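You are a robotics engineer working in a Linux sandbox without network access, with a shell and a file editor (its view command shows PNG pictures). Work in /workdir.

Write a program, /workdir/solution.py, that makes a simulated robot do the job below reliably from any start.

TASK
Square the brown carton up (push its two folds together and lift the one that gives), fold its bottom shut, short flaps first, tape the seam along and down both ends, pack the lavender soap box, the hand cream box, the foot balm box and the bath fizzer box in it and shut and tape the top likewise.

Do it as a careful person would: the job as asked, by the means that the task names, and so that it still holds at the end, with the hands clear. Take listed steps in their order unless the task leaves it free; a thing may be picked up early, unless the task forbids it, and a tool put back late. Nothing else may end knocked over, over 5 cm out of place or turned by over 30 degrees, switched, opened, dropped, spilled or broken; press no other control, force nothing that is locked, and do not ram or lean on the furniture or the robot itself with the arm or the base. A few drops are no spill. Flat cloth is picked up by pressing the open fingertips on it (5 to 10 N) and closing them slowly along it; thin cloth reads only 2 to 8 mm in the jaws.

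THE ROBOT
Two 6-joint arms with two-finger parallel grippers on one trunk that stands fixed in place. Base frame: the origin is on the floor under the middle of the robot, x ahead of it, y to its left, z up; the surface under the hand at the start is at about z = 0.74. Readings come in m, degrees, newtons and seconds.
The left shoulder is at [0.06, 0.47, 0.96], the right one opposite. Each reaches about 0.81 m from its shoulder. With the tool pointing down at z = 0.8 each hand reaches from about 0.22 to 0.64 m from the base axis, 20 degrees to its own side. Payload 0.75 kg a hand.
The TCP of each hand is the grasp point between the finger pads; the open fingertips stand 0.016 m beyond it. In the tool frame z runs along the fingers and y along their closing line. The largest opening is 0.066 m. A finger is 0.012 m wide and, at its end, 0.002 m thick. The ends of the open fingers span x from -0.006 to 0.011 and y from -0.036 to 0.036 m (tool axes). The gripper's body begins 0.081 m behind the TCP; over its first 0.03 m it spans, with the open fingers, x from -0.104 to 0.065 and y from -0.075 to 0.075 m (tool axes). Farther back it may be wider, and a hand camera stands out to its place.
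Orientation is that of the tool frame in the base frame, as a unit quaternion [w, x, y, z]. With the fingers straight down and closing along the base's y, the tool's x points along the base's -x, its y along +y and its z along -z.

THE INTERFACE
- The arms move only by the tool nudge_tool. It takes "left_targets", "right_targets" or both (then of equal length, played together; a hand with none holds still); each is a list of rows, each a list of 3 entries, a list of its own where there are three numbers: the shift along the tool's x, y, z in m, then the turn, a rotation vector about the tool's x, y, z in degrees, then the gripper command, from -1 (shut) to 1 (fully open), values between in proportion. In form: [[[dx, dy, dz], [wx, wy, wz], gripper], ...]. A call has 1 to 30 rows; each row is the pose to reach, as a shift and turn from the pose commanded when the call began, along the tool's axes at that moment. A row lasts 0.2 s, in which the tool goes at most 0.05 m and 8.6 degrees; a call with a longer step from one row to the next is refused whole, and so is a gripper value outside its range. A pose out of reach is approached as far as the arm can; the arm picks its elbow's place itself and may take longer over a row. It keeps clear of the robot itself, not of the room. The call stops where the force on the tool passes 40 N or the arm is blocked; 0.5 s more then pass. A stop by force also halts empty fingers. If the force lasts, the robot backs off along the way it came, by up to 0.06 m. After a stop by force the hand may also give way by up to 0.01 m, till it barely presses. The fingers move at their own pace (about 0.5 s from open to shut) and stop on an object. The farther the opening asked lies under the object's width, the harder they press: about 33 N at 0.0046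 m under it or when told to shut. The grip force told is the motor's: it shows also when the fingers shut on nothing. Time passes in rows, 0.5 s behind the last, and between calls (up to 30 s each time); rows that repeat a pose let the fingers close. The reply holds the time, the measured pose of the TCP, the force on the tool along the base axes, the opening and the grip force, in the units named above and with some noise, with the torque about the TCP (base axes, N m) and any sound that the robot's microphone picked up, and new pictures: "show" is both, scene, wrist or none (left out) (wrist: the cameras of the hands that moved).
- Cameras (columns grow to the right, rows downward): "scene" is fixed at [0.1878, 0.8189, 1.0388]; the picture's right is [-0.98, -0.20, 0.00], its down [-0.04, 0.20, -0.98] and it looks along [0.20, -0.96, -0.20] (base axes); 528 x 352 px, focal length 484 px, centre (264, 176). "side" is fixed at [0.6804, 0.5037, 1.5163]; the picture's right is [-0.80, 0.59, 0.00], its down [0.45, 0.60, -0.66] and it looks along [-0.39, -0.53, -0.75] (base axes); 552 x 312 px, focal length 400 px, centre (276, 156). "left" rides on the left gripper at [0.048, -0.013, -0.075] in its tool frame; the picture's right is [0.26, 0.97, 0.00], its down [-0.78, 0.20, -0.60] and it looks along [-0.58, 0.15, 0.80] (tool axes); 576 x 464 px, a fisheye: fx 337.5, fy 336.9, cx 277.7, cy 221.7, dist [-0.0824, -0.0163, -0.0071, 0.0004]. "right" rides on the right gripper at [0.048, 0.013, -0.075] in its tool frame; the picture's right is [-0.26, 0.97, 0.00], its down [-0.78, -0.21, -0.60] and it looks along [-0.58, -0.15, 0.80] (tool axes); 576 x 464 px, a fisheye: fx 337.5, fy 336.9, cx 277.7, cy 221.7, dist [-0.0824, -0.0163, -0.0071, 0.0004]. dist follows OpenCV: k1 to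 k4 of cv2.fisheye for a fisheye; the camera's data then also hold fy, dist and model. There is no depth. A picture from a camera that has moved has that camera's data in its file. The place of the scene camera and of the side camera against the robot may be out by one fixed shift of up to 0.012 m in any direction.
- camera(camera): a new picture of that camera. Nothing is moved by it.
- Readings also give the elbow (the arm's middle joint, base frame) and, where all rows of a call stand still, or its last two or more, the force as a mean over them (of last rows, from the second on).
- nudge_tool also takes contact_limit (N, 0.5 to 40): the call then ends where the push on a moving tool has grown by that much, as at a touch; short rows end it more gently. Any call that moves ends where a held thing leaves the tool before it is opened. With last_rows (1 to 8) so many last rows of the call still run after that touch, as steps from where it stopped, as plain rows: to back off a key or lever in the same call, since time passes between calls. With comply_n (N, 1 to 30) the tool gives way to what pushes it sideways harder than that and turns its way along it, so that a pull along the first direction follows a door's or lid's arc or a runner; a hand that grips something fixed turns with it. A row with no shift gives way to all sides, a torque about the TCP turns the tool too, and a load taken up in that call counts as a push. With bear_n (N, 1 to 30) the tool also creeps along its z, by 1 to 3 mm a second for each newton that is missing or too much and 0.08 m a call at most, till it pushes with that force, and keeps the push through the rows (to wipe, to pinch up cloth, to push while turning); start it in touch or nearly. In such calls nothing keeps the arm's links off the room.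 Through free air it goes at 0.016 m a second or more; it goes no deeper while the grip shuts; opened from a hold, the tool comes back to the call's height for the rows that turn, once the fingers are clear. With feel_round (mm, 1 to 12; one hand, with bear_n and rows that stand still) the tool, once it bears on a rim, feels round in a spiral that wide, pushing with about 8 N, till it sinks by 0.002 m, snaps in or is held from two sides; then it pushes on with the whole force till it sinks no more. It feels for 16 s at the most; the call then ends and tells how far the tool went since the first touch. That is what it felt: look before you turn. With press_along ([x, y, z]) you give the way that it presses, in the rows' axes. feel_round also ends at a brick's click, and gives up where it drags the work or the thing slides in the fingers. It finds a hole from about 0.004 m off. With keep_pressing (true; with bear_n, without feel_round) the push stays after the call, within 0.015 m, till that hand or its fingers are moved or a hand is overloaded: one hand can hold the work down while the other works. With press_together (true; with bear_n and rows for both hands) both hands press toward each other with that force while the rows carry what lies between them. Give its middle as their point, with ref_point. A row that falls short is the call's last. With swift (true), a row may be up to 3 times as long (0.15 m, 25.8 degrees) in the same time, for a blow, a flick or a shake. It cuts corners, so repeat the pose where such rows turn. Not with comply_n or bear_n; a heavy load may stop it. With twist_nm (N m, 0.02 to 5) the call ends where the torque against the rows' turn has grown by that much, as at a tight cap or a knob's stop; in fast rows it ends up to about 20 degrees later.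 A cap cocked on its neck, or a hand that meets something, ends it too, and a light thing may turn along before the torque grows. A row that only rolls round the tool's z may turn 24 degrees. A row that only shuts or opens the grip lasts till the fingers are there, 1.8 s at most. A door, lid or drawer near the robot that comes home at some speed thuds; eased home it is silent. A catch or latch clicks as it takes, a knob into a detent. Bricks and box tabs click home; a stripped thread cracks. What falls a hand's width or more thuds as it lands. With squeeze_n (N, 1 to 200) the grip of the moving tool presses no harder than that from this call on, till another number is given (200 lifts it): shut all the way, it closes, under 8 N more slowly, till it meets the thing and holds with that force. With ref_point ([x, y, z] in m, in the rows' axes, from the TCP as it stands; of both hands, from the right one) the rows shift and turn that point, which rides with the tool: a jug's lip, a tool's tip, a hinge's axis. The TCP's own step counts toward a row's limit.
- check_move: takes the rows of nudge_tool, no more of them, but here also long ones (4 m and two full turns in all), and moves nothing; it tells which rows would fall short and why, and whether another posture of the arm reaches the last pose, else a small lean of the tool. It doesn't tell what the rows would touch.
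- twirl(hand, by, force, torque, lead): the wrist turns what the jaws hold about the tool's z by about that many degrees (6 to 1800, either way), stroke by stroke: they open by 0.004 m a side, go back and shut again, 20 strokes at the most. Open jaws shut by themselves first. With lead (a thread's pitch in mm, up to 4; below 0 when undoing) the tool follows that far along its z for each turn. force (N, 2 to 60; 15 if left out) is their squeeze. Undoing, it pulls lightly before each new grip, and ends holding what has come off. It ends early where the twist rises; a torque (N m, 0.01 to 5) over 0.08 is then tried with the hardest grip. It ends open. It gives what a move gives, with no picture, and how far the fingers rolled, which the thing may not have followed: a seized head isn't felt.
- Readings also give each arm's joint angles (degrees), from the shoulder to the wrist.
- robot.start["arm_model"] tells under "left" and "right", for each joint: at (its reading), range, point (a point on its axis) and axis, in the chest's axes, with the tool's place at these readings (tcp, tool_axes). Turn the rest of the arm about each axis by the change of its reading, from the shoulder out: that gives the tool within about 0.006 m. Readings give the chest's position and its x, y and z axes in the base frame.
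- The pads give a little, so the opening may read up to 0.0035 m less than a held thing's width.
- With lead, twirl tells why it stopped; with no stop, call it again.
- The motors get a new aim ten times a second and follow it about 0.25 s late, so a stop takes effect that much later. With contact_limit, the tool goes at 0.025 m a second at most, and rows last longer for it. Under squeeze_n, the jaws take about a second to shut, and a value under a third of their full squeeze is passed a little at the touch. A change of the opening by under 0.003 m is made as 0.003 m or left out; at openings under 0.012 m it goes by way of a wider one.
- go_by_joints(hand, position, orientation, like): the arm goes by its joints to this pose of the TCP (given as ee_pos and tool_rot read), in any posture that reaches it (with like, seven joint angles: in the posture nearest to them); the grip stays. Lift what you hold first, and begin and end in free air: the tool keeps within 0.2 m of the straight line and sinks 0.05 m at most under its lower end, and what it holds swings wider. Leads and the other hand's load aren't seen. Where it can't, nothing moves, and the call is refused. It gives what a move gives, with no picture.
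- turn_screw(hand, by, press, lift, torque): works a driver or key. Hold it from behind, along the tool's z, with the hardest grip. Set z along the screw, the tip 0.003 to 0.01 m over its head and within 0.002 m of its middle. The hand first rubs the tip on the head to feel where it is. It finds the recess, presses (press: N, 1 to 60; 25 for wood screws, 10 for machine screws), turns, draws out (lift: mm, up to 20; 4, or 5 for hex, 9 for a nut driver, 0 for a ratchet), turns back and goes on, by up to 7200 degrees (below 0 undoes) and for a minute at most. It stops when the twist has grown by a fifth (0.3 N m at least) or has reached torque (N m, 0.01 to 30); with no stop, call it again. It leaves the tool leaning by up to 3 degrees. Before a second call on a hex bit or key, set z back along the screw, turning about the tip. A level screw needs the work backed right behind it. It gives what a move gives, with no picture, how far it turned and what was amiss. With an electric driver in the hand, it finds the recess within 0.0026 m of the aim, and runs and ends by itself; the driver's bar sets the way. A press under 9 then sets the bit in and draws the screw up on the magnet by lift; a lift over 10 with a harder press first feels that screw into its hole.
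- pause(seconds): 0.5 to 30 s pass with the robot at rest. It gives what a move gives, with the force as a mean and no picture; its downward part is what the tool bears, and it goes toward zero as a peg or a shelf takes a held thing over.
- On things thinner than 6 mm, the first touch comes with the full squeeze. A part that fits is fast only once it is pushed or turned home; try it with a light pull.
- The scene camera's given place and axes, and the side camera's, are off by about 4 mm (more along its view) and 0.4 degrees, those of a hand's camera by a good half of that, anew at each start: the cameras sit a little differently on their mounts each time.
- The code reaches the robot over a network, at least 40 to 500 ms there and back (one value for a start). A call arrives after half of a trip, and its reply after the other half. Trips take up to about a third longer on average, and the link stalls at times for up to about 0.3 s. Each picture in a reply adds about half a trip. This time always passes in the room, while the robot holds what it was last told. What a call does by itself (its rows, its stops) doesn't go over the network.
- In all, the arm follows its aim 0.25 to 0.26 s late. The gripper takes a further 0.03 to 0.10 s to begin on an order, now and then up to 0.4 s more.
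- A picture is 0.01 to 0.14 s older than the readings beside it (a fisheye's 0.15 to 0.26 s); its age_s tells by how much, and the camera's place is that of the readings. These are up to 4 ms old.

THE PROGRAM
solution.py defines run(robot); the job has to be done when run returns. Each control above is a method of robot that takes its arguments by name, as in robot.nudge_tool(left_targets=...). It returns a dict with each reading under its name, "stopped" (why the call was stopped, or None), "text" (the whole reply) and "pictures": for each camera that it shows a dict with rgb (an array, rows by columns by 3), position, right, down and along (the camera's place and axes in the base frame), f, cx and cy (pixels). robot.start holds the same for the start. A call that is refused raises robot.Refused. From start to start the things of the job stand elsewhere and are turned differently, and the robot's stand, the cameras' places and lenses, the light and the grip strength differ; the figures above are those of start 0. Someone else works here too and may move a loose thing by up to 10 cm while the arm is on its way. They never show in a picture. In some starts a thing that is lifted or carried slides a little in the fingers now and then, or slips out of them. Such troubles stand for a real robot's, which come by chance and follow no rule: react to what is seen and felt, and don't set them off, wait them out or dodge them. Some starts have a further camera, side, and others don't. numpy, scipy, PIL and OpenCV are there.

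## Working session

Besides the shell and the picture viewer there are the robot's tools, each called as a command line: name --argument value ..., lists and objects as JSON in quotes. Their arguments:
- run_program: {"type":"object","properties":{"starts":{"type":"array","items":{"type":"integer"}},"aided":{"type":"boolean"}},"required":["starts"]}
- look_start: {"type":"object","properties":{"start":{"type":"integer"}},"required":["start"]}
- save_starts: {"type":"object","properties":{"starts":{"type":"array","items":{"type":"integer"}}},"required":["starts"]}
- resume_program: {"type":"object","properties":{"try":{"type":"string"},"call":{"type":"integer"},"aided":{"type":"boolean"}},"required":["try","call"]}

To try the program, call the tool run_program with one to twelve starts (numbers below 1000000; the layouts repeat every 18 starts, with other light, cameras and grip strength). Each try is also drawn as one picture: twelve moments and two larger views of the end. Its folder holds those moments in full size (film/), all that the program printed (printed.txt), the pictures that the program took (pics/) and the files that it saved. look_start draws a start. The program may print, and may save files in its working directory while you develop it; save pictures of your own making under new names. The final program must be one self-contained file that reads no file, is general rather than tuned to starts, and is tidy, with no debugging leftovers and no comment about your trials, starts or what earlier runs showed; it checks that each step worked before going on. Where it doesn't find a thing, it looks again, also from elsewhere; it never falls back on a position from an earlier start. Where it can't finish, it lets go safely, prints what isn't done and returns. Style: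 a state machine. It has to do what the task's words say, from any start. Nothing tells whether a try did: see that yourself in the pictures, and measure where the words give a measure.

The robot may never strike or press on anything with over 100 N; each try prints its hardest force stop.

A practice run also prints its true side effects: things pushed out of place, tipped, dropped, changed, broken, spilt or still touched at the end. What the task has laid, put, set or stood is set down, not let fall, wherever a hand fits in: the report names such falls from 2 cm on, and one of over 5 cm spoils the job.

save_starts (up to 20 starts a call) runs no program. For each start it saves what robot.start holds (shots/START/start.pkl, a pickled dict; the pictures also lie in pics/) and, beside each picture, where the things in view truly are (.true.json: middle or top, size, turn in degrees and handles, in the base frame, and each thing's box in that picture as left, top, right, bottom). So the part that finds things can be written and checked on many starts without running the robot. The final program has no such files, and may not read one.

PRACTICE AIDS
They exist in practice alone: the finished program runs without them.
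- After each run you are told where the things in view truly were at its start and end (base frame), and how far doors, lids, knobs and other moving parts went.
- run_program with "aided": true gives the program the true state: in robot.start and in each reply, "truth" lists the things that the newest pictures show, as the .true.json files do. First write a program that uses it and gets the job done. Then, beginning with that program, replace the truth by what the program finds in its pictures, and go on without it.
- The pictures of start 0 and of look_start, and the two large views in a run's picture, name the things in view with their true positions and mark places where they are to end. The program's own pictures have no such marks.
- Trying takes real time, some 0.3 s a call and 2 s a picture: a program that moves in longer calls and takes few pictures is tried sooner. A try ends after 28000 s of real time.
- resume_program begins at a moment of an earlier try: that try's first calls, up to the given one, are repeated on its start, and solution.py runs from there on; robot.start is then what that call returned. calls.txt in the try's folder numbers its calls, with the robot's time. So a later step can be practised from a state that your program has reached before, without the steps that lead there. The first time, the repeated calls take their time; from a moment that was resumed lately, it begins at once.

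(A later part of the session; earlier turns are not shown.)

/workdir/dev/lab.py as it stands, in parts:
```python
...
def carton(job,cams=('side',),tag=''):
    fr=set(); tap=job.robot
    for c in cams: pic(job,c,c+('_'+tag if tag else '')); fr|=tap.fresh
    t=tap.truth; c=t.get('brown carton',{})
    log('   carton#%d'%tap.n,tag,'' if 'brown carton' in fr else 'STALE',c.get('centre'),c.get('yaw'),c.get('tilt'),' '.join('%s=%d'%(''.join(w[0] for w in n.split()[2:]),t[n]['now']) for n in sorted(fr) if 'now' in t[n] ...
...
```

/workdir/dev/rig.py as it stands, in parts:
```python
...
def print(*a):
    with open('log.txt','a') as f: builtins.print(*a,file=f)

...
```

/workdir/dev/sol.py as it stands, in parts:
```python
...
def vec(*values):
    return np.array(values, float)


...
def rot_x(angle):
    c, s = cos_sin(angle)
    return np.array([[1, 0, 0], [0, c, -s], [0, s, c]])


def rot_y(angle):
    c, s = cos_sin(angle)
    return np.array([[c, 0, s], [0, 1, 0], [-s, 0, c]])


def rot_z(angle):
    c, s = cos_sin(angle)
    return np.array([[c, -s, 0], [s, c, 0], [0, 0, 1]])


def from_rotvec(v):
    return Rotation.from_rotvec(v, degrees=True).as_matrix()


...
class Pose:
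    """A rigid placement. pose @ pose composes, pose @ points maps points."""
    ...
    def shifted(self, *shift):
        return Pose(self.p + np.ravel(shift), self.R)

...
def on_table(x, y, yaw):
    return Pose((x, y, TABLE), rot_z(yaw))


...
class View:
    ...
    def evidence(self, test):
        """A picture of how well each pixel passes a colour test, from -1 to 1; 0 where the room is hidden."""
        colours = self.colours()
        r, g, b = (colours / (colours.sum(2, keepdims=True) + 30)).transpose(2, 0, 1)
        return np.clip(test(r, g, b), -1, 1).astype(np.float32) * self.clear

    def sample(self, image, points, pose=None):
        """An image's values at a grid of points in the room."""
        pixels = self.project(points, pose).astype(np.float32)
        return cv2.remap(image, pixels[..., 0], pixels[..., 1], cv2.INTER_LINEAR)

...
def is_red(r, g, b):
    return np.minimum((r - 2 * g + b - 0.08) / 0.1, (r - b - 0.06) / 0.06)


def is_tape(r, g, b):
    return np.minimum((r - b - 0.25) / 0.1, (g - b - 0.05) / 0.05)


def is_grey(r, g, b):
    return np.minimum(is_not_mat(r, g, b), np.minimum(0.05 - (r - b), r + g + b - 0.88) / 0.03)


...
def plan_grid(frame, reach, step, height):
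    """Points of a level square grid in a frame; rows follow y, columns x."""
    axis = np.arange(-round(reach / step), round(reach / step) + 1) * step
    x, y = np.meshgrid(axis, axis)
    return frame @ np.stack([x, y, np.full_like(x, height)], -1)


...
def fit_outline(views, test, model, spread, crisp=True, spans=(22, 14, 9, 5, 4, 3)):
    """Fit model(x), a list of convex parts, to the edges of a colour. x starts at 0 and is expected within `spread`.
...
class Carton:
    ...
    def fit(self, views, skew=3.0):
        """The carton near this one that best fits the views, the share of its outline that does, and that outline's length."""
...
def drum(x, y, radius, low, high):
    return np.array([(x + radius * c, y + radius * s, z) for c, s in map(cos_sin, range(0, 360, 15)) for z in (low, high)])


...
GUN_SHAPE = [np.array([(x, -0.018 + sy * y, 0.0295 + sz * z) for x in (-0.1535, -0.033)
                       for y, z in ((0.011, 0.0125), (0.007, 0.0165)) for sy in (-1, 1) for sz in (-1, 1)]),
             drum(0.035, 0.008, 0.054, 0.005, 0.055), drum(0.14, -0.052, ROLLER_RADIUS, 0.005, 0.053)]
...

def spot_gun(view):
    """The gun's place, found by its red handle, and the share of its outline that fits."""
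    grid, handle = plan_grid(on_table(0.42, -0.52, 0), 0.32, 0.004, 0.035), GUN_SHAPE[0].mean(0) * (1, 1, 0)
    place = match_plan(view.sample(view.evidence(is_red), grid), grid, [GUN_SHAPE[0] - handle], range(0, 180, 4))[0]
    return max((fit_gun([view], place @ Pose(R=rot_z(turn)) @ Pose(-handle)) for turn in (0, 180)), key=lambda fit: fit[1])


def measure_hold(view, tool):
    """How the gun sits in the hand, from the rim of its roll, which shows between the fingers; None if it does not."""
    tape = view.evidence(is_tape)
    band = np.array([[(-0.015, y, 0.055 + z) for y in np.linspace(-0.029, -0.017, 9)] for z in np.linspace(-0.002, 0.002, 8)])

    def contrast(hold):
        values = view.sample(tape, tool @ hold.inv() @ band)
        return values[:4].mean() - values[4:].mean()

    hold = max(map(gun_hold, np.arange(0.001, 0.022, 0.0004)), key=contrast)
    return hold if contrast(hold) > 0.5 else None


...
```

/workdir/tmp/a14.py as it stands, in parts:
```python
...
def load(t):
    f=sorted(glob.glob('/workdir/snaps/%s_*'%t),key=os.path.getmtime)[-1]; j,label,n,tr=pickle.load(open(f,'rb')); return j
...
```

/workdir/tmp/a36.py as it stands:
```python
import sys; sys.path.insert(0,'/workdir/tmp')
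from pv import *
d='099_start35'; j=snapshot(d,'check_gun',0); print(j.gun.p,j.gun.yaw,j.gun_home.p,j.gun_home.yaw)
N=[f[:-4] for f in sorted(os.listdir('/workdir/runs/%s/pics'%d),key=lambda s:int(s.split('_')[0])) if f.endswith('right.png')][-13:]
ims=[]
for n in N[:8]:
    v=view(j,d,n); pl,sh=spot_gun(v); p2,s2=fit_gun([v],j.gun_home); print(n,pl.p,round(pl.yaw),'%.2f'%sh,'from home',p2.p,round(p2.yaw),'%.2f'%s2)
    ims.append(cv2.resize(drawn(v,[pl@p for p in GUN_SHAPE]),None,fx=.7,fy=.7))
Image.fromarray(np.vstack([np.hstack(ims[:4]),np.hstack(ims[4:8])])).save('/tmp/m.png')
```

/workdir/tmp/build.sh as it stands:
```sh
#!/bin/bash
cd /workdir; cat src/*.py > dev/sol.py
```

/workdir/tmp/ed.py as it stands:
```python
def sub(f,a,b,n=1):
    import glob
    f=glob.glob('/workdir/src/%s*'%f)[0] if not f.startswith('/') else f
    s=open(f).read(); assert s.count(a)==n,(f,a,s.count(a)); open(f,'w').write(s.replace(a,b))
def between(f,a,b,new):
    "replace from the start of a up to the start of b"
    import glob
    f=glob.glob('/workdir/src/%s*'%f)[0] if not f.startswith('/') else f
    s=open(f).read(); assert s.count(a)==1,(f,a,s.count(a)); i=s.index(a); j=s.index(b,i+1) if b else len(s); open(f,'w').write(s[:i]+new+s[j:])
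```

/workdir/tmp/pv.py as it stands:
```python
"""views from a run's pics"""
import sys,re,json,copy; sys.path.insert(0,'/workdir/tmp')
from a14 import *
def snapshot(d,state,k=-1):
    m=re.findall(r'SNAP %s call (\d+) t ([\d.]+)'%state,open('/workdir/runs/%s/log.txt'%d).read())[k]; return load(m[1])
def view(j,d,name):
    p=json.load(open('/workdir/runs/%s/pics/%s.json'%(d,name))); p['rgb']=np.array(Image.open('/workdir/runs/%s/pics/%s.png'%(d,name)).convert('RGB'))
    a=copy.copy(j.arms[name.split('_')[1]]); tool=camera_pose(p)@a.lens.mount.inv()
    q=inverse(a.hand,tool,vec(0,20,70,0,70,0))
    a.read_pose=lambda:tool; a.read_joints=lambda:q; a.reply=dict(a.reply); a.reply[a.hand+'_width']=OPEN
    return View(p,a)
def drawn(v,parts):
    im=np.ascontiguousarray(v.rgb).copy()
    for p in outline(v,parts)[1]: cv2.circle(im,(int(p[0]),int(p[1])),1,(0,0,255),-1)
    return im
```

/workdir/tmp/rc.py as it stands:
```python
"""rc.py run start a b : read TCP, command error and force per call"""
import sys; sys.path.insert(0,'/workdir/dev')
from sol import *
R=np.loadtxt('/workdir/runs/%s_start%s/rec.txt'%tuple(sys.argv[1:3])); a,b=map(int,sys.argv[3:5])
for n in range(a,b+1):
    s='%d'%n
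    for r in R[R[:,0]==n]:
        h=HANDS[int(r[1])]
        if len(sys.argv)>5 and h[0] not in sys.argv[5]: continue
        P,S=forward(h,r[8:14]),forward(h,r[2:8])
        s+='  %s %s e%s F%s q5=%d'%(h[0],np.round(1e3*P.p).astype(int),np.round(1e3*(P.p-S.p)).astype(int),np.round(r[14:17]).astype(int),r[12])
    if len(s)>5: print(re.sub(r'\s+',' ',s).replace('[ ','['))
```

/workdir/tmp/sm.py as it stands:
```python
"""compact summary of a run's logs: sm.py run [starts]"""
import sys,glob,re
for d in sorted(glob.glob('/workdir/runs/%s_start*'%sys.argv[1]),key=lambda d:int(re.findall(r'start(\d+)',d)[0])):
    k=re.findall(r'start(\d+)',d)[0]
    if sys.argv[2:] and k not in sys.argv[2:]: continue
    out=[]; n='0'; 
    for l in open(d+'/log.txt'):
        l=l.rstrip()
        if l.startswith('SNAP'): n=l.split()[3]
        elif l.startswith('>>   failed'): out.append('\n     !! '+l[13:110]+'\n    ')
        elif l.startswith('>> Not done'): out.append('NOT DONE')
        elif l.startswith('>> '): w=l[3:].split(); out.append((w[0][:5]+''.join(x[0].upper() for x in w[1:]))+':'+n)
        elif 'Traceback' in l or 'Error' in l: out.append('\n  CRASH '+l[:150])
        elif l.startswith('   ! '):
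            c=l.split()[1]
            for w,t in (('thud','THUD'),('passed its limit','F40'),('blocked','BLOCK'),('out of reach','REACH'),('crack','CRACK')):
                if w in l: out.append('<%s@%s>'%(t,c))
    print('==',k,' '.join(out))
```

View /tmp/m.png

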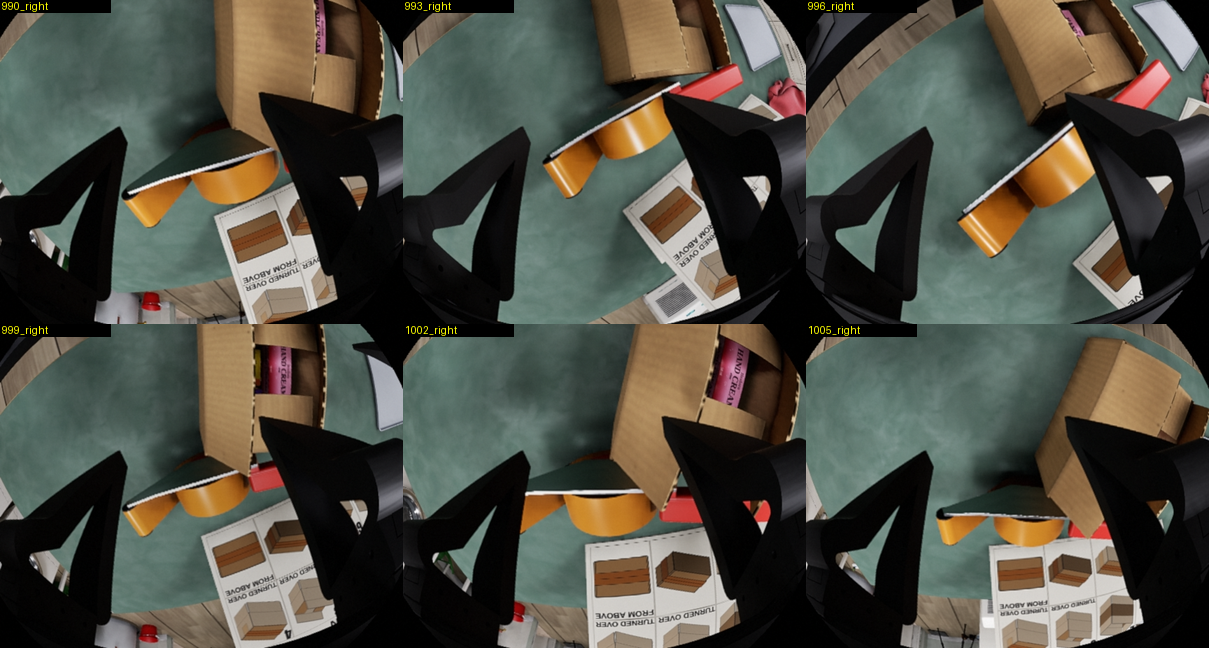

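```bash
cd /workdir; python3 tmp/a36.py
```

```text
[ 0.435 -0.522  0.74 ] 11.455973470193372 [ 0.435 -0.522  0.74 ] 11.455973470193372
826_right [ 0.62  -0.326  0.74 ] -50 0.15 from home [ 0.435 -0.522  0.74 ] 11 0.00
837_right [ 0.496 -0.519  0.74 ] 150 0.59 from home [ 0.429 -0.524  0.74 ] 12 0.77
840_right [ 0.418 -0.555  0.74 ] 26 0.19 from home [ 0.428 -0.524  0.74 ] 12 0.64
844_right [ 0.159 -0.246  0.74 ] 113 0.22 from home [ 0.428 -0.523  0.74 ] 12 0.78
847_right [ 0.429 -0.523  0.74 ] 12 0.75 from home [ 0.429 -0.523  0.74 ] 12 0.75
850_right [ 0.495 -0.52   0.74 ] 147 0.31 from home [ 0.429 -0.523  0.74 ] 12 0.57
853_right [ 0.496 -0.518  0.74 ] 151 0.38 from home [ 0.429 -0.523  0.74 ] 12 0.65
856_right [ 0.373 -0.172  0.74 ] 120 0.16 from home [ 0.429 -0.524  0.74 ] 12 0.51
```

View /tmp/m.png

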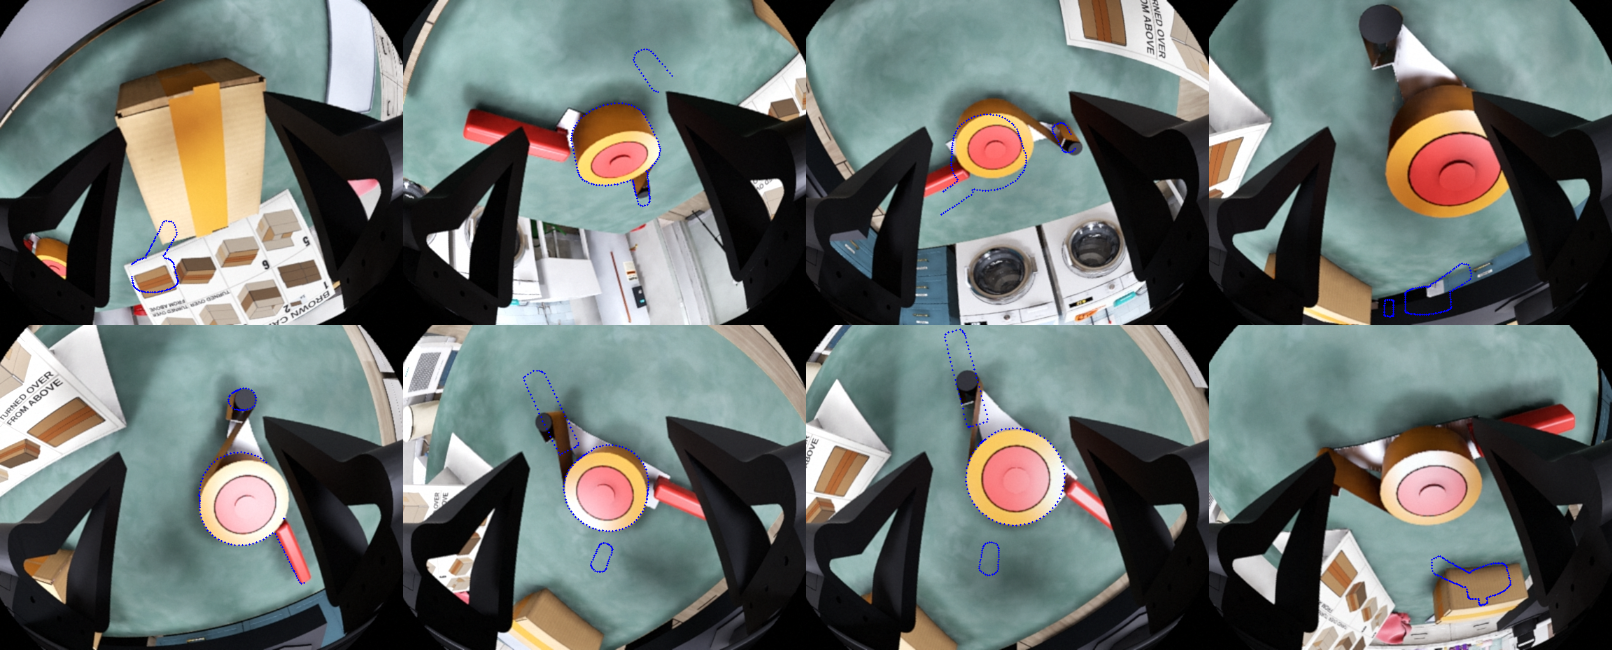

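```bash
cd /workdir; for d in runs/0{79,83,84,89,90,96,98,99}_start*; do [ -f $d/log.txt ] || continue; n=$(grep -c "left the tool\|slipped\|thud" $d/log.txt); s=$(awk '/^>> [a-z]/{st=$2 $3 $4} /left the tool|slipped out|thud/{printf "%s(%s) ", st, ($0~/thud/)?"thud":(($0~/slipped/)?"slip":"left")}' $d/log.txt); echo "$(basename $d) last=$(grep '^>> [a-zN]' $d/log.txt | tail -1 | cut -c4-22) : $s"; done | cut -c1-200
```

```text
079_start1 last=Not done: shutting  : tape(left) tape(left) tape(left) 
079_start10 last=Not done: shutting  : 
079_start11 last=Not done: shutting  : 
079_start2 last=finish : 
079_start3 last=Not done: shutting  : 
079_start4 last=Not done: shutting  : 
079_start6 last=Not done: packing t : 
079_start7 last=Not done: shutting  : 
079_start8 last=Not done: shutting  : 
079_start9 last=Not done: shutting  : foldshortflaps(left) 
083_start12 last=Not done: packing t : 
083_start13 last=Not done: shutting  : 
083_start14 last=Not done: squaring  : 
083_start15 last=finish : 
083_start16 last=Not done: shutting  : 
083_start17 last=Not done: shutting  : 
083_start18 last=Not done: squaring  : 
083_start22 last=Not done: shutting  : fetchgun(left) fetchgun(left) fetchgun(left) 
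083_start23 last=finish : 
083_start24 last=Not done: squaring  : 
083_start25 last=Not done: shutting  : 
083_start27 last=finish : 
084_start16 last=tape end : 
089_start14 last=Not done: squaring  : 
089_start19 last=Not done: shutting  : 
089_start20 last=finish : 
089_start24 last=Not done: shutting  : pickbox(left) pickbox(left) pickbox(left) 
090_start14 last=finish : 
090_start17 last=Not done: shutting  : foldshortflaps(left) foldshortflaps(left) fetchgun(left) fetchgun(left) fetchgun(left) 
090_start19 last=finish : 
090_start24 last=Not done: shutting  : foldshortflaps(left) foldshortflaps(left) 
096_start17 last=finish : returngun(left) returngun(left) returngun(left) 
096_start18 last=Not done: shutting  : 
096_start22 last=finish : 
096_start30 last=finish : 
098_start21 last=finish : 
098_start26 last=finish : 
098_start28 last=Not done: squaring  : 
098_start29 last=finish : returngun(left) returngun(left) returngun(left) 
098_start31 last=finish : 
098_start34 last=finish : 
099_start28 last=finish : pickbox(left) pickbox(left) pickbox(left) 
099_start32 last=finish : 
099_start33 last=Not done: shutting  : tape(left) tape(left) tape(left) 
099_start35 last=finish : 
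099_start38 last=finish : foldshortflaps(left) 
099_start41 last=Not done: shutting  : foldshortflaps(left) 
```

```bash
cd /workdir; cat src/20_motion.py; cat src/25_space.py; sed -n 120,140p src/10_geometry.py
```

```text
# ------------------------------------------------------------------ motion

ROW_TIME, ROW_SHIFT, ROW_TURN, LONGEST_ROW = 0.2, 0.04, 6.5, vec(0.049, 8.4)
FELL_SHORT = "a row fell short"
OPEN, SHUT = 0.066, 0.0
FINGERTIP = vec(0.004, 0, 0.016)
NO_LOAD = np.zeros((0, 3))
JOINT_STIFFNESS = vec(1.25, 4.0, 3.5, 0.7, 1.5, 0.5)  # N m a degree
STRETCHED_ELBOW = 14


class Arm:
    """One arm. Poses are true ones; `errors` tells how the motors' readings differ from them."""

    def __init__(self, hand, reply):
        self.hand = hand
        self.errors = np.zeros(15)
        self.reply = reply
        self.sent, self.unsure = self.read_pose(), False
        self.opening = OPEN
        self.holds, self.load, self.source = None, NO_LOAD, None
        self.trim = np.zeros(6)
        self.drift = np.zeros(6)
        self.gains = np.ones(3)
        self.lens = View(reply["pictures"][hand], self)
        self.q = self.joints()

    def read_pose(self):
        w, x, y, z = self.reply[self.hand + "_tool_rot"]
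        return Pose(self.reply[self.hand + "_ee_pos"], Rotation.from_quat([x, y, z, w]).as_matrix())

    def read_joints(self):
        told = np.delete(self.reply[self.hand + "_joint angles"], 2) * JOINT_SIGN[self.hand]
        q = inverse(self.hand, self.read_pose(), told)
        return q if q is not None and np.abs(q - told).max() < 1 else told

    def joints(self):
        return self.read_joints() + self.errors[:6]

    def place(self, q):
        return forward(self.hand, q).shifted(self.errors[6:9])

    def solve(self, pose, near=None):
        return inverse(self.hand, pose.shifted(-self.errors[6:9]), near)

    @property
    def pose(self):
        """Where the tool is."""
        return self.place(self.joints())

    @property
    def target(self):
        """Where the tool was last asked to be."""
        return self.place(self.q)

    @property
    def width(self):
        return self.reply[self.hand + "_width"]

    @property
    def force(self):
        return np.array(self.reply[self.hand + "_ft_force"])

    def has_grip(self):
        """Whether there is still something between the fingers."""
        return self.width > 0.012

    def miss(self, touch):
        """From where a touch should be to where that point of the tool is."""
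        return self.pose @ touch.point - touch.at

    def slopes(self, q, point):
        """How a point of the tool moves with each joint, in m a radian."""
        return np.array([self.place(q + e) @ point - self.place(q) @ point for e in 0.01 * np.eye(6)]) / np.radians(0.01)

    def give(self, q, force, point):
        """How far the soft joints have to be overdriven to push with this force at a point of the tool."""
        return self.slopes(q, point) @ force / JOINT_STIFFNESS

    def stiffness(self, point):
        """The force it takes to displace a point of the tool, in N a metre."""
        slopes = self.slopes(self.q, point)
        return np.linalg.inv(slopes.T @ (np.radians(1 / JOINT_STIFFNESS)[:, None] * slopes))

    def lack(self, force):
        """How much harder to press down for this force. Near its shoulder, more of the arm's reading is friction."""
        reach = np.linalg.norm((self.target.p - SHOULDER[self.hand])[:2])
        return np.clip((force + np.interp(reach, (0.3, 0.6), (6, 0)) - self.force[2]) / 1.35, -12, 6)

    def pushing(self, pose):
        """The pose to ask for so that the tool pushes as a touch demands."""
        q = self.solve(pose, self.q) if isinstance(pose, Touch) else None
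        return pose if q is None else self.place(q + self.give(q, pose.force, pose.point))

    def lag(self, q):
        """How far the joints are expected to rest from their command, by weight and friction."""
        shoulder, elbow = gravity_load(self.hand, q)
        sag = vec(0, 0.14 * shoulder - 0.5, 0.1 * elbow - 0.3, 0.1, 0.1, 0)
        friction = vec(0.08, 0.2 + 0.08 * abs(shoulder), 0.28, 0.25, 0.2, 0.2)
        return sag - friction * self.drift

    def turn(self, change):
        """Note which way the joints go. A trim outlasts neither a reversal nor a long way."""
        drift = np.clip(self.drift + change / 0.3, -1, 1)
        self.trim, self.drift = self.trim * np.exp(-0.7 * np.abs(drift - self.drift) - np.abs(change).max() / 30), drift

    def command(self, q):
        """The pose to send so that the joints come to q. It steps over a straight wrist, on which a row would stall."""
        self.turn(q - self.q)
        self.q = q
        sent = q - self.errors[:6] - self.lag(q) + self.trim
        sent[4] = np.copysign(max(abs(sent[4]), 1.5), sent[4])
        return forward(self.hand, sent)

    def astray(self):
        """Whether the tool is farther from its command than soft joints can explain."""
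        distance, angle = self.read_pose().gap(self.sent)
        return distance > 0.07 or angle > 14

    def halted(self, sent):
        """Take over the pose at which a call was stopped. A stop also lets an idle arm go slack."""
        self.sent, self.unsure = sent, True
        q = inverse(self.hand, self.sent, self.read_joints())
        q = (self.read_joints() if q is None else q) + self.errors[:6] - self.trim
        self.q = q + self.lag(q)


class Rig:
    """The two arms and their cameras."""

    def __init__(self, robot):
        self.robot = robot
        self.arms = {hand: Arm(hand, robot.start) for hand in HANDS}
        self.left, self.right = self.arms["left"], self.arms["right"]
        self.heard = ""

    def call(self, name, **arguments):
        reply = getattr(self.robot, name)(**arguments)
        for arm in self.arms.values():
            if arm.hand + "_ee_pos" in reply:
                arm.reply = reply
        self.heard += " ".join(re.findall(r"heard:( .*)", reply["text"]))
        return reply

    def wait(self, seconds=0.5):
        self.call("pause", seconds=seconds)

    def look(self, hand):
        """A picture from a hand's camera, taken when the hand has come to rest."""
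        self.wait()
        return View(self.call("camera", camera=hand)["pictures"][hand], self.arms[hand])

    def play(self, tracks, **options):
        """Run rows of (joints, opening) for one or both hands. Returns why it stopped, or None."""
        arms = [self.arms[hand] for hand in tracks]
        poses, openings = [[arm.sent for arm in arms]], [None]
        for row in zip(*tracks.values()):
            last, new = poses[-1], [arm.command(q) for arm, (q, _) in zip(arms, row)]
            count = int(np.max([np.array(a.gap(b)) / LONGEST_ROW for a, b in zip(last, new)])) + 1
            poses += [[a.toward(b, (i + 1) / count) for a, b in zip(last, new)] for i in range(count)]
            openings += [[opening for _, opening in row]] * count
        first, leeway = 0, 0.02
        while first < len(poses) - 1:
            paths, rows = list(zip(*poses[first:first + 29])), {}
            for arm, path, widths in zip(arms, paths, zip(*openings[first + 1:first + 29])):
                steps = [path[0].inv() @ pose for pose in path[1:]]
                rows[arm.hand + "_targets"] = [[s.p.tolist(), to_rotvec(s.R).tolist(), float(np.clip(2 * w / OPEN - 1, -1, 1))]
                                               for s, w in zip(steps, widths)]
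                arm.opening = widths[-1]
            reply = self.call("nudge_tool", **rows, **options)
            stopped, short = reply["stopped"], re.search(r"\(row (\d+):.*? short by ([\d.]+) m and ([\d.]+)", reply["text"])
            count = int(short.group(1)) if short else len(paths[0]) - 1
            first += count
            leeway -= max(float(short.group(2)), 0.004 * float(short.group(3)), 0.004) if short else 0
            for arm, path in zip(arms, paths):
                arm.sent = self.stopped_at(arm, path, reply["text"]) if stopped else path[count]
                if arm.astray():
                    arm.sent, leeway = arm.read_pose(), -1
                arm.unsure |= bool(short)
            if stopped or leeway < 0:
                for arm in self.arms.values() if stopped else arms:
                    arm.halted(arm.sent if arm in arms else arm.read_pose())
                return stopped or FELL_SHORT
        return None

    @staticmethod
    def stopped_at(arm, poses, text):
        """The commanded pose after a stop: the measured one, or the point on the rows' line nearest to it."""
        here = arm.read_pose()
        row = re.search(r"in row (\d+)", text)
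        if "on the row's line" not in text or not row:
            return here
        poses, nearest = poses[:int(row.group(1)) + 1], []
        for a, b in zip(poses, poses[1:]):
            step = b.p - a.p
            nearest.append(a.toward(b, np.clip((here.p - a.p) @ step / (step @ step + 1e-12), 0, 1)))
        return min(nearest, key=lambda pose: np.linalg.norm(pose.p - here.p))

    def anchor(self, hand):
        """In free air: if the commanded pose is in doubt, as after a stop, command the present one outright."""
        arm = self.arms[hand]
        if not arm.unsure and np.all(np.array(arm.pose.gap(arm.target)) < (0.028, 3.5)):
            return
        q = arm.joints()
        if q[2] < STRETCHED_ELBOW:
            q += (0, -12, 20, 0, -8, 0)
        pose, like = arm.command(q), np.insert((q - arm.errors[:6]) * JOINT_SIGN[hand], 2, 0)
        with suppress(self.robot.Refused):
            self.call("go_by_joints", hand=hand, position=pose.p.tolist(), like=like.tolist(),
                      orientation=np.roll(Rotation.from_matrix(pose.R).as_quat(), 1).tolist())
            arm.sent, arm.unsure = pose, False

    def move(self, *paths, **options):
        """Like lead, where nothing should stop the hands."""
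        stopped = self.lead(*paths, **options)
        expect(not stopped, f"the hands were stopped: {stopped}")

    def lead(self, left=None, right=None, speed=0.12, turn=30.0, hold=0, opening=None, **options):
        """Straight lines through poses (one, or a list) for one or both hands, in step. Returns why they stopped, or None."""
        paths = {hand: list(map(self.arms[hand].pushing, path if isinstance(path, list) else [path]))
                 for hand, path in zip(HANDS, (left, right)) if path is not None}
        tracks = {hand: [] for hand in paths}
        last = {hand: self.arms[hand].target for hand in paths}
        for k in range(max(map(len, paths.values()))):
            goal = {hand: path[min(k, len(path) - 1)] for hand, path in paths.items()}
            distance, angle = np.max([last[hand].gap(goal[hand]) for hand in paths], axis=0)
            count = max(1, int(np.ceil(max(distance / min(speed * ROW_TIME, ROW_SHIFT * 0.8),
                                           angle / min(turn * ROW_TIME, ROW_TURN)) - 1e-3)))
            for hand, track in tracks.items():
                arm = self.arms[hand]
                for i in range(count):
                    q = arm.solve(last[hand].toward(goal[hand], (i + 1) / count), track[-1][0] if track else arm.q)
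                    if joint_margin(q - arm.errors[:6] if q is not None else None) < 0:
                        raise Trouble(f"the {hand} hand cannot reach {np.round(goal[hand].p, 3)}")
                    track.append((q, arm.opening if opening is None else opening))
            last = goal
        return self.play({hand: track + track[-1:] * hold for hand, track in tracks.items()}, **options)

    def swing(self, hand, postures):
        """Go by the joints through these postures."""
        arm, track = self.arms[hand], []
        for last, q in zip([arm.q] + postures, postures):
            fine = [arm.place(between) for between in np.linspace(last, q, 9)]
            distance, angle = 8 * np.max([a.gap(b) for a, b in zip(fine, fine[1:])], axis=0)
            straight = np.abs(np.linspace(last[4], q[4], 50) - arm.errors[4]).min() < 4
            rows = max(distance / (ROW_SHIFT * 0.8), angle / ROW_TURN, np.abs(q - last).max() / 8, 1) * (1.5 if straight else 1)
            track += list(np.linspace(last, q, 1 + int(np.ceil(rows)))[1:])
        return self.play({hand: [(q, arm.opening) for q in track]})

    def grip(self, hand, opening, hold=4, **options):
        return self.play({hand: [(self.arms[hand].q, opening)] * hold}, **options)

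    def settle(self, *hands, within=0.002):
        """In free air: trim the command till the tool rests where it was asked to."""
        for _ in range(4):
            off = [self.arms[hand] for hand in hands]
            off = [arm for arm in off if np.any(np.array(arm.pose.gap(arm.target)) > (within, 1.0))]
            if not off:
                return
            for arm in off:
                change, trim = arm.q - arm.joints(), arm.trim
                arm.turn(change * (np.abs(change) > 0.1))
                arm.trim = np.clip(trim + 0.8 * change, -2.5, 2.5)
            self.play({arm.hand: [(arm.q, arm.opening)] * 2 for arm in off})


# --------------------------------------------------------------- free space

def block_points(low, high, spacing=0.025):
    """Points on the faces of a block."""
    axes = [np.linspace(a, b, 2 + int((b - a) / spacing)) for a, b in zip(low, high)]
    points = np.stack(np.meshgrid(*axes), -1).reshape(-1, 3)
    return points[np.any((points == low) | (points == high), axis=1)]


def corners_of(low, high):
    return np.array(list(product(*zip(low, high))), float)


class Block:
    """An obstacle: a block between two corners in a frame."""

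    def __init__(self, frame, low, high):
        self.to_local, self.low, self.high = frame.inv(), np.array(low, float), np.array(high, float)

    def distance(self, points):
        local = self.to_local @ points
        beyond = np.maximum(self.low - local, local - self.high)
        return (np.linalg.norm(np.maximum(beyond, 0), axis=-1) + np.minimum(beyond.max(-1), 0)).min()


class Stand(Block):
    """The robot's own stand, from which its controller keeps the hands a centimetre away."""

    def distance(self, points):
        distance = super().distance(points)
        return min(distance, 3 * (distance - 0.01))


TABLE_TOP = Block(Pose(), (-1, -2, 0), (2, 2, TABLE))
STAND = Stand(Pose(), (-0.4, -0.62, 0), (0.165, 0.62, 0.83))
HAND_BODY = np.vstack([block_points(*corners) for corners in (
    ((-0.017, -0.075, -0.1), (0.026, 0.075, -0.072)), ((0.03, -0.022, -0.085), (0.065, 0.022, -0.065)),
    ((-0.104, -0.03, -0.125), (-0.05, 0.03, -0.083)), ((-0.035, -0.035, -0.2), (0.035, 0.035, -0.1)))])


def hand_points(opening):
    """Points on a hand with its fingers this far apart, in the tool frame."""
    finger = [(x, side * (opening / 2 + y), z)
              for t in np.linspace(0, 1, 4) for x in (-0.002 - 0.023 * t, 0.010 + 0.022 * t)
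              for y in (0, 0.002 + 0.022 * t) for z in [0.016 - 0.066 * t] for side in (-1, 1)]
    return np.vstack([finger, HAND_BODY])


def limb_points(arm, q):
    """Points on the middle line of the upper arm and the forearm."""
    elbow, wrist, _ = links(arm.hand, q)
    t = np.linspace(0, 1, 8)[:, None]
    return np.vstack([SHOULDER[arm.hand] + t[3:] * (elbow - SHOULDER[arm.hand]), elbow + t * (wrist - elbow)])


class Space:
    """What one arm, with what it carries, has to keep clear of."""

    def __init__(self, arm, blocks, points, other=None):
        self.arm, self.blocks, self.points = arm, blocks, points
        self.other = other and (cKDTree(other.target @ np.vstack([hand_points(other.opening), other.load])),
                                cKDTree(limb_points(other, other.q)))

    def room(self, q):
        """The least distance to anything at these joint angles."""
        hand, limbs = self.arm.place(q) @ self.points, limb_points(self.arm, q)
        if joint_margin(q) < 3 or (limbs[-1] - SHOULDER[self.arm.hand])[:2] @ cos_sin(q[0]) < 0.08:
            return -1.0
        gaps = [min(block.distance(hand), block.distance(limbs) - 0.035) for block in self.blocks]
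        gaps.append(np.hypot(*(hand[hand[:, 2] < 1.05] - SHOULDER[self.arm.hand])[:, :2].T).min(initial=1) - 0.09)
        gaps.append(np.linalg.norm(hand[::4, None] - limbs[None, :4], axis=-1).min() - 0.05)
        gaps.append((q[2] - STRETCHED_ELBOW) / 500)
        return min(gaps + [self.apart(hand, limbs)])

    def apart(self, hand, limbs):
        """The distance of these points of a hand and its arm from the other arm."""
        return min((min(tree.query(hand)[0].min(), tree.query(limbs)[0].min() - 0.035) - thick
                    for tree, thick in zip(self.other or (), (0.015, 0.05))), default=1.0)

    def crowded(self, q):
        return self.apart(self.arm.place(q) @ self.points, limb_points(self.arm, q)) < 0.02

    def passable(self, a, b, margins):
        """Whether the way by the joints from a to b keeps margins that may be less near its two ends."""
        count = 2 + int(np.abs(b - a).max() / 3)
        for t in sorted(np.linspace(0, 1, count), key=lambda t: abs(t - 0.5)):
            steps = np.array([t, 1 - t]) * (count - 1)
            if self.room(a + t * (b - a)) < min(0.025, *(np.array(margins) + 0.002 * steps)):
                return False
        return True

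    def route(self, goal):
        """Postures that lead to the goal, or None."""
        arm, start = self.arm, self.arm.q

        def leaving(q, back, height):
            """Draw back along the fingers, then go up."""
            drawn = arm.place(q) @ Pose((0, 0, -back))
            return [arm.solve(drawn, q), arm.solve(drawn.shifted(0, 0, height), q)]

        exits = ((0, 0), (0, 0.05), (0.03, 0), (0, 0.12), (0.03, 0.08), (0, 0.2))
        outs, ins = ([leaving(q, *exit) for exit in exits] for q in (start, goal))
        ways = [a + b[::-1] for a in outs for b in ins]
        for shares in [(0.5,)] * 200 + [(0.3, 0.7), (0.9,), (0.1,)] * 200:
            detour = [start + t * (goal - start) + RANDOM.normal(0, 22, 6) - (0, 20, 0, 0, 0, 0) for t in shares]
            ways.append(outs[RANDOM.integers(6)] + detour + ins[RANDOM.integers(6)][::-1])
        for way in ways:
            if any(q is None for q in way):
                continue
            stops = [start] + [q for q, before in zip(way + [goal], [start] + way) if np.abs(q - before).max() > 0.2]
            margins = [min(0.025, self.room(q) - 0.003) for q in stops]
            if min(margins) >= min(margins[0], margins[-1], 0.012) and all(
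                    self.passable(*stops[i:i + 2], margins[i:i + 2]) for i in range(len(stops) - 1)):
                return stops[1:] or [goal]
        return None


def comfort(track):
    """How well postures keep off the joints' stops, a stretched elbow and a straight or whirling wrist: under 0 is too near."""
    if any(q is None or q[4] * track[0][4] < 0 for q in track):
        return -1.0
    whirl = np.abs(np.diff(track, axis=0)).max(initial=0)
    return min((80 - whirl) / 20, *(min((joint_margin(q) - 6) / 6, (q[2] - STRETCHED_ELBOW - 8) / 16, (abs(q[4]) - 9) / 8) for q in track))


def best_track(arm, poses, least=0.0):
    """The joint angles through a row of poses in the better of the wrist's two postures; None if neither will do."""
    q, tracks = arm.solve(poses[0]), []
    if q is None:
        return None
    for near in sorted((q, np.r_[q[:3], wrap(q[3] + 180), -q[4], wrap(q[5] + 180)]), key=lambda q: abs(q[3])):
        track = []
        for pose in poses:
            near = arm.solve(pose, near)
            if near is None:
                return None
            track.append(near)
        if comfort(track) >= least:
            tracks.append(track)
    return max(tracks, key=lambda track: min(comfort(track), 1) - np.abs(track)[:, 3].max() / 90, default=None)


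def by_distance(places, origin):
    return sorted(places, key=lambda place: np.linalg.norm(place.p - origin.p) + 0.002 * abs(wrap(place.yaw - origin.yaw)))


def easiest(options, ease):
    """The first option with an ease of 1 or more, else the one with the most; None if none is over 0."""
    best, most = None, 0
    for option in options:
        value = ease(option)
        if value >= 1:
            return option
        if value > most:
            best, most = option, value
    return best


def slide_way(start, goal, room):
    """Places through which a thing can be slid from start to goal with room all round; None if there are none."""
    least = min(0.012, room(start) - 0.004, room(goal) - 0.004)
    for spread in np.linspace(0, 0.07, 150):
        stops = [start, moved(start.toward(goal, RANDOM.uniform(0, 1) ** 2), *RANDOM.normal(0, spread, 2), 0), goal]
        way = [a.toward(b, t) for a, b in zip(stops, stops[1:]) for t in np.linspace(0, 1, 6)[1:]]
        if all(room(place) > least for place in way):
            return way
    return None
def bearing(v):
    return np.degrees(np.arctan2(v[1], v[0]))


def aim(heading, tilt=0.0, roll=0.0):
    """Tool axes: fingers tilted from straight down toward a heading, then rolled about themselves."""
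    return rot_z(heading) @ rot_y(-tilt) @ np.diag([-1.0, 1, -1]) @ rot_z(roll)


def placed(point, R, at):
    """The tool pose that brings a point of the tool to a place."""
    return Pose(np.array(at, float) - R @ np.array(point, float), R)


# -------------------------------------------------------------- kinematics

SHOULDER = {"left": vec(0.06, 0.47, 0.96), "right": vec(0.06, -0.47, 0.96)}
JOINT_SIGN = {"left": vec(-1, 1, 1, -1, 1, -1), "right": vec(1, 1, 1, 1, 1, 1)}
JOINT_RANGE = np.array([[-175, 175], [-104, 70], [2, 178], [-175, 175], [-105, 126], [-175, 175]], float)
UPPER_ARM, FOREARM, HAND = vec(0.06, 0, 0.3), 0.3, 0.2
```

```bash
cd /workdir; cat > tmp/a40.py <<'E'
import sys; sys.path.insert(0,'/workdir/tmp')
from pv import *
import glob
for d,st_ in (('099_start33','look_again'),('099_start33','tape')):
    m=re.findall(r'SNAP %s call (\d+) t ([\d.]+)'%st_,open('/workdir/runs/%s/log.txt'%d).read()); print(m)
    f=sorted(glob.glob('/workdir/snaps/%s_*'%m[-1][1]),key=os.path.getmtime)[-1]; j,label,n,tr=pickle.load(open(f,'rb'))
    print(tr['tape gun'], j.carton.rim.p, j.carton.rim.yaw)
print({k:(v.get('centre'),v.get('size'),v.get('yaw')) for k,v in tr.items() if 'brown' not in k})
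E
python3 tmp/a40.py; python3 tmp/rc.py 099 33 615 620 r; python3 tmp/sm.py 099 33; cat src/45_table.py
```

```text
[('658', '1246.1'), ('728', '1350.8'), ('798', '1459.1'), ('878', '1575.7')]
{'name': 'tape gun', 'centre': [0.516, -0.195, 0.811], 'size': [0.307, 0.125, 0.058], 'yaw': -89.0, 'tilt': 90, 'foot_top_z': [0.717, 0.905], 'handles': [[0.514, -0.108, 0.848]]} [ 0.384 -0.114  0.845] 161.1589987179329
[('280', '597.7'), ('616', '1201.7')]
{'name': 'tape gun', 'centre': [0.429, -0.44, 0.883], 'size': [0.307, 0.125, 0.058], 'yaw': -4.0, 'tilt': 41, 'foot_top_z': [0.761, 1.006], 'handles': [[0.357, -0.453, 0.944]]} [ 0.383 -0.109  0.845] 160.25814761489605
{'lavender soap box': ([0.432, -0.155, 0.762], [0.082, 0.054, 0.03], 72.0), 'hand cream box': ([0.397, -0.072, 0.764], [0.115, 0.036, 0.034], -20.0), 'foot balm box': ([0.323, -0.111, 0.761], [0.072, 0.044, 0.028], 72.0), 'bath fizzer box': ([0.376, -0.129, 0.769], [0.052, 0.052, 0.05], 70.0), 'grey gift tray': ([0.481, 0.31, 0.746], [0.29, 0.19, 0.012], 88.0), 'tape gun': ([0.429, -0.44, 0.883], [0.307, 0.125, 0.058], -4.0), 'carton leaflet': ([0.735, -0.073, 0.873], [0.42, 0.193, 0.265], -84.0), 'red pajama shorts': ([0.739, 0.311, 0.773], None, None), 'lamp parts board': ([0.55, 0.183, 0.57], [0.56, 0.31, 0.031], -90.0)}
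616 r [390 -454 914] e[-5 1 -10] F[3 0 -7] q5=60
617 r [390 -454 914] e[-5 1 -10] F[3 1 -6] q5=60
== 33 surve:0 calib:16 takeS:97 clearT:99 alignF:101 sightF:114 openF:141 strai:166 standU:189 foldSF:207 foldLF:223 fetchG:258 tape:280 tapeE:321 returG:358 checkT:383 turnO:393 spreaF:418 pickB:451 setB:462 pickB:471 setB:483 pickB:495 setB:507 pickB:517 setB:528 foldSF:544 foldLF:577 fetchG:596 tape:616 
     !! the right hand was stopped on its way: stopped in row 13 (right hand): the held thing left the to
     drawB:622 
     !! the tape gun does not show
     drawB:650 lookA:658 foldLF:669 fetchG:688 
     !! the tape gun does not show
     drawB:720 lookA:728 foldLF:738 fetchG:758 
     !! the tape gun does not show
     drawB:790 lookA:798 foldLF:808 fetchG:827 
     !! the tape gun does not show
     drawB:871 lookA:878 foldLF:888 fetchG:906 
     !! the tape gun does not show
     giveU:941 NOT DONE


# --------------------------------------------------------------- the table

CLUTTER_HEIGHT = 0.28


class Table:
    """What the pictures show of the table: its outline, and the line behind which other things stand on it."""

    def __init__(self, views, footprints):
        xs, self.ys = np.arange(0.1, 0.9, 0.005), np.arange(-0.95, 0.8, 0.005)
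        x, y = np.meshgrid(xs, self.ys)
        grid, votes, looks = np.stack([x, y, np.full_like(x, TABLE)], -1), 0, 0
        for view in views:
            steep = unit(view.pose.p - grid)[..., 2] > 0.45
            votes = votes + steep * (view.sample(view.evidence(is_surely_mat), grid) > 0.6)
            looks = looks + steep * view.sample(view.clear, grid).astype(int)
        free = cv2.morphologyEx((votes > looks // 8).astype(np.uint8), cv2.MORPH_OPEN, np.ones((3, 3)))
        _, labels, sizes, _ = cv2.connectedComponentsWithStats(free)
        free &= sizes[labels, cv2.CC_STAT_AREA] > 1200
        if not free.any():
            raise Trouble("the table does not show in the pictures")
        self.outline = cv2.convexHull(grid[free > 0][:, :2].astype(np.float32))
        for corners in footprints:
            hull = cv2.convexHull(np.round((corners[:, :2] - grid[0, 0, :2]) / 0.005).astype(np.int32))
            cv2.fillConvexPoly(free, hull, 1)
            cv2.polylines(free, [hull], True, 1, 4)
        low, high = self.outline[:, 0].min(0), self.outline[:, 0].max(0)
        taken = (free == 0) & (x > low[0] + 0.15) & (y > low[1]) & (y < high[1]) & (looks > 1)
        taken = cv2.morphologyEx(taken.astype(np.uint8), cv2.MORPH_OPEN, np.ones((13, 13)))
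        far = np.where(taken.any(1), xs[taken.argmax(1)], xs[-1])
        self.far = (far + 2 * np.abs(self.ys[:, None] - self.ys)).min(1)

    def depth(self, points):
        """How far the outermost of these points lies within the table's edges."""
        return min(cv2.pointPolygonTest(self.outline, (float(x), float(y)), True) for x, y, _ in points)

    def distance(self, points):
        """The least distance to the things at the back, which are taken to lean away like the leaflet."""
        x, y, z = (points - (0, 0, TABLE)).T
        return np.maximum(0.89 * (np.interp(y, self.ys, self.far) + 0.5 * z - x), z - CLUTTER_HEIGHT).min()
```

```bash
cd /workdir; cat > tmp/e40.py <<'E'
from ed import *
between('65','def spot_gun(view):','def measure_hold(','''def spot_gun(views, around):
    """The gun's pose near a point, on either side or on its edge, and the share of its outline that fits.

    It is tried where, resting on the table, its handle would show red and its roll yellow."""
    step, half, margin = 0.008, 60, 24
    cells = np.stack([plan_grid(on_table(*around[:2], 0), half * step, step, z) for z in np.arange(25) * step])
    red, bright = (sum(view.sample(view.evidence(test), cells.reshape(-1, 2 * half + 1, 3)) for view in views).reshape(cells.shape[:3])
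                   for test in (is_red, is_gun))
    marks = [(red, np.linspace((-0.145, -0.018, 0.029), (-0.04, -0.018, 0.029), 12)), (bright, drum(0.035, 0.008, 0.044, 0.02, 0.04)[::3])]
    fits = []
    for roll, pitches in ((0, (0, 20)), (180, (0, 20)), (90, (-6, 15)), (-90, (-21, 0, 20, 45))):
        options = []
        for yaw, pitch in product(range(0, 360, 8), pitches):
            R = rot_z(yaw) @ rot_y(pitch) @ rot_x(roll)
            rest = Pose((0, 0, 0.004 - (np.vstack(GUN_SHAPE) @ R[2]).min()), R)
            scores = sum(np.mean([volume[min(k, 24), margin + j:j - margin, margin + i:i - margin]
                                  for i, j, k in np.round(rest @ points / step).astype(int)], axis=0) for volume, points in marks)
            options.append((scores.max(), rest.shifted(cells[0, margin:-margin, margin:-margin].reshape(-1, 3)[scores.argmax()])))
        score, guess = max(options, key=lambda option: option[0])

        def varied(x):
            return guess @ Pose(x[:3], from_rotvec(x[3:]))

        x, share, count = fit_outline(views, is_gun, lambda x: [varied(x) @ part for part in GUN_SHAPE[:2]], vec(0.01, 0.01, 0.01, 8, 6, 6))
        fits.append((share + score / len(views), varied(x), share * (count > 50)))
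        if DEBUG: print('    ',roll,'score %.2f share %.2f'%(score/len(views),share),np.round(varied(x).p,3),round(varied(x).yaw),np.round(varied(x).R[2],2))
    return max(fits, key=lambda fit: fit[0])[1:]

DEBUG=False
''')
sub('30','''def is_grey(''','''def is_gun(r, g, b):
    return np.maximum(is_red(r, g, b), is_tape(r, g, b))


def is_grey(''')
E
cat tmp/ed.py; cd tmp && python3 e40.py; cd ..; bash tmp/build.sh; cat > tmp/a41.py <<'E'
import sys; sys.path.insert(0,'/workdir/tmp')
from pv import *
import sol; sol.DEBUG=True
d='099_start35'; j=snapshot(d,'check_gun',0); print(j.gun.p,j.gun.yaw)
for N in (['837','840'],['844','847'],['850','853','856']):
    V=[view(j,d,n+'_right') for n in N]; t0=time.time(); p,s=spot_gun(V,j.gun.p); print(N,p.p,round(p.yaw),'%.2f'%s,time.time()-t0)
d='099_start33'; j=snapshot(d,'look_again',0); ims=[]
for N in (['990','993'],['996','999'],['1002','1005'],['990','996','1002']):
    V=[view(j,d,n+'_right') for n in N]; p,s=spot_gun(V,j.gun.p); print(N,p@vec(0,0,.029),round(p.yaw),'%.2f'%s,p@vec(-.093,-.018,.029))
    ims+=[cv2.resize(drawn(v,[p@q for q in GUN_SHAPE]),None,fx=.6,fy=.6) for v in V]
Image.fromarray(np.vstack([np.hstack(ims[:4]),np.hstack(ims[4:8])])).save('/tmp/m.png')
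E
python3 tmp/a41.py
```

```text
def sub(f,a,b,n=1):
    import glob
    f=glob.glob('/workdir/src/%s*'%f)[0] if not f.startswith('/') else f
    s=open(f).read(); assert s.count(a)==n,(f,a,s.count(a)); open(f,'w').write(s.replace(a,b))
def between(f,a,b,new):
    "replace from the start of a up to the start of b"
    import glob
    f=glob.glob('/workdir/src/%s*'%f)[0] if not f.startswith('/') else f
    s=open(f).read(); assert s.count(a)==1,(f,a,s.count(a)); i=s.index(a); j=s.index(b,i+1) if b else len(s); open(f,'w').write(s[:i]+new+s[j:])
[ 0.435 -0.522  0.74 ] 11.455973470193372
     0 score 1.09 share 0.72 [ 0.428 -0.523  0.74 ] 12 [-0.01  0.03  1.  ]
     180 score 0.96 share 0.59 [ 0.433 -0.523  0.802] 38 [-0.11 -0.04 -0.99]
     90 score 0.74 share 0.34 [ 0.412 -0.495  0.777] 40 [-0.14  0.99 -0.  ]
     -90 score 0.85 share 0.38 [ 0.424 -0.525  0.786] -13 [-0.4  -0.88  0.24]
['837', '840'] [ 0.428 -0.523  0.74 ] 12 0.72 0.6596038341522217
     0 score 0.50 share 0.40 [ 0.43  -0.522  0.743] 10 [-0.12  0.29  0.95]
     180 score 0.42 share 0.28 [ 0.429 -0.517  0.772] 30 [-0.15 -0.03 -0.99]
     90 score 0.56 share 0.35 [ 0.406 -0.53   0.8  ] 8 [0.18 0.98 0.02]
     -90 score 0.55 share 0.19 [ 0.425 -0.557  0.79 ] 19 [ 0.26 -0.93  0.27]
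['844', '847'] [ 0.406 -0.53   0.8  ] 8 0.35 0.6047608852386475
     0 score 0.29 share 0.43 [ 0.431 -0.506  0.71 ] 14 [0.11 0.35 0.93]
     180 score 0.17 share 0.41 [ 0.43  -0.53   0.762] 40 [ 0.3  -0.31 -0.9 ]
     90 score 0.27 share 0.25 [ 0.586 -0.225  0.842] -104 [-0.4   0.91  0.08]
     -90 score 0.28 share 0.26 [ 0.26  -0.528  0.798] -178 [ 0.28 -0.96 -0.05]
['850', '853', '856'] [ 0.431 -0.506  0.71 ] 14 0.43 0.8244905471801758
     0 score 0.65 share 0.39 [ 0.416 -0.031  0.783] 118 [-0.6  -0.26  0.76]
     180 score 0.55 share 0.62 [ 0.541 -0.027  0.821] -11 [-0.1   0.15 -0.98]
     90 score 0.69 share 0.35 [ 0.469 -0.015  0.777] -135 [ 0.11  0.94 -0.31]
     -90 score 0.58 share 0.82 [ 0.557 -0.068  0.835] 71 [-0.67 -0.7  -0.26]
['990', '993'] [ 0.529 -0.065  0.828] 71 0.00 [ 0.505 -0.118  0.902]
     0 score 0.40 share 0.12 [ 0.331 -0.095  0.777] 147 [-0.33 -0.    0.95]
     180 score 0.34 share 0.12 [ 0.343 -0.04   0.836] 142 [-0.14  0.03 -0.99]
     90 score 0.59 share 0.44 [ 0.55  -0.195  0.803] -91 [-0.51  0.86 -0.03]
     -90 score 0.65 share 0.56 [ 0.488 -0.196  0.806] -88 [-0.22 -0.98  0.05]
['996', '999'] [ 0.516 -0.195  0.807] -88 0.56 [ 0.513 -0.108  0.845]
     0 score 0.39 share 0.14 [ 0.559 -0.088  0.786] 54 [-0.32  0.1   0.94]
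     180 score 0.43 share 0.20 [ 0.509 -0.192  0.854] -23 [-0.43  0.17 -0.89]
     90 score 0.51 share 0.35 [ 0.507 -0.09   0.775] -17 [-0.22  0.97 -0.08]
     -90 score 0.63 share 0.25 [ 0.404 -0.071  0.824] 88 [-0.73 -0.67  0.13]
['1002', '1005'] [ 0.376 -0.066  0.828] 88 0.00 [ 0.377 -0.117  0.908]
     0 score 0.42 share 0.34 [ 0.435 -0.06   0.8  ] 141 [-0.53  0.25  0.81]
     180 score 0.41 share 0.27 [ 0.426 -0.05   0.845] 180 [-0.44  0.35 -0.83]
     90 score 0.55 share 0.30 [ 0.449 -0.031  0.813] -133 [ 0.27  0.89 -0.37]
     -90 score 0.44 share 0.40 [ 0.424 -0.081  0.868] 87 [-0.63 -0.75  0.21]
['990', '996', '1002'] [ 0.427 -0.015  0.802] -133 0.30 [0.49  0.043 0.761]
```

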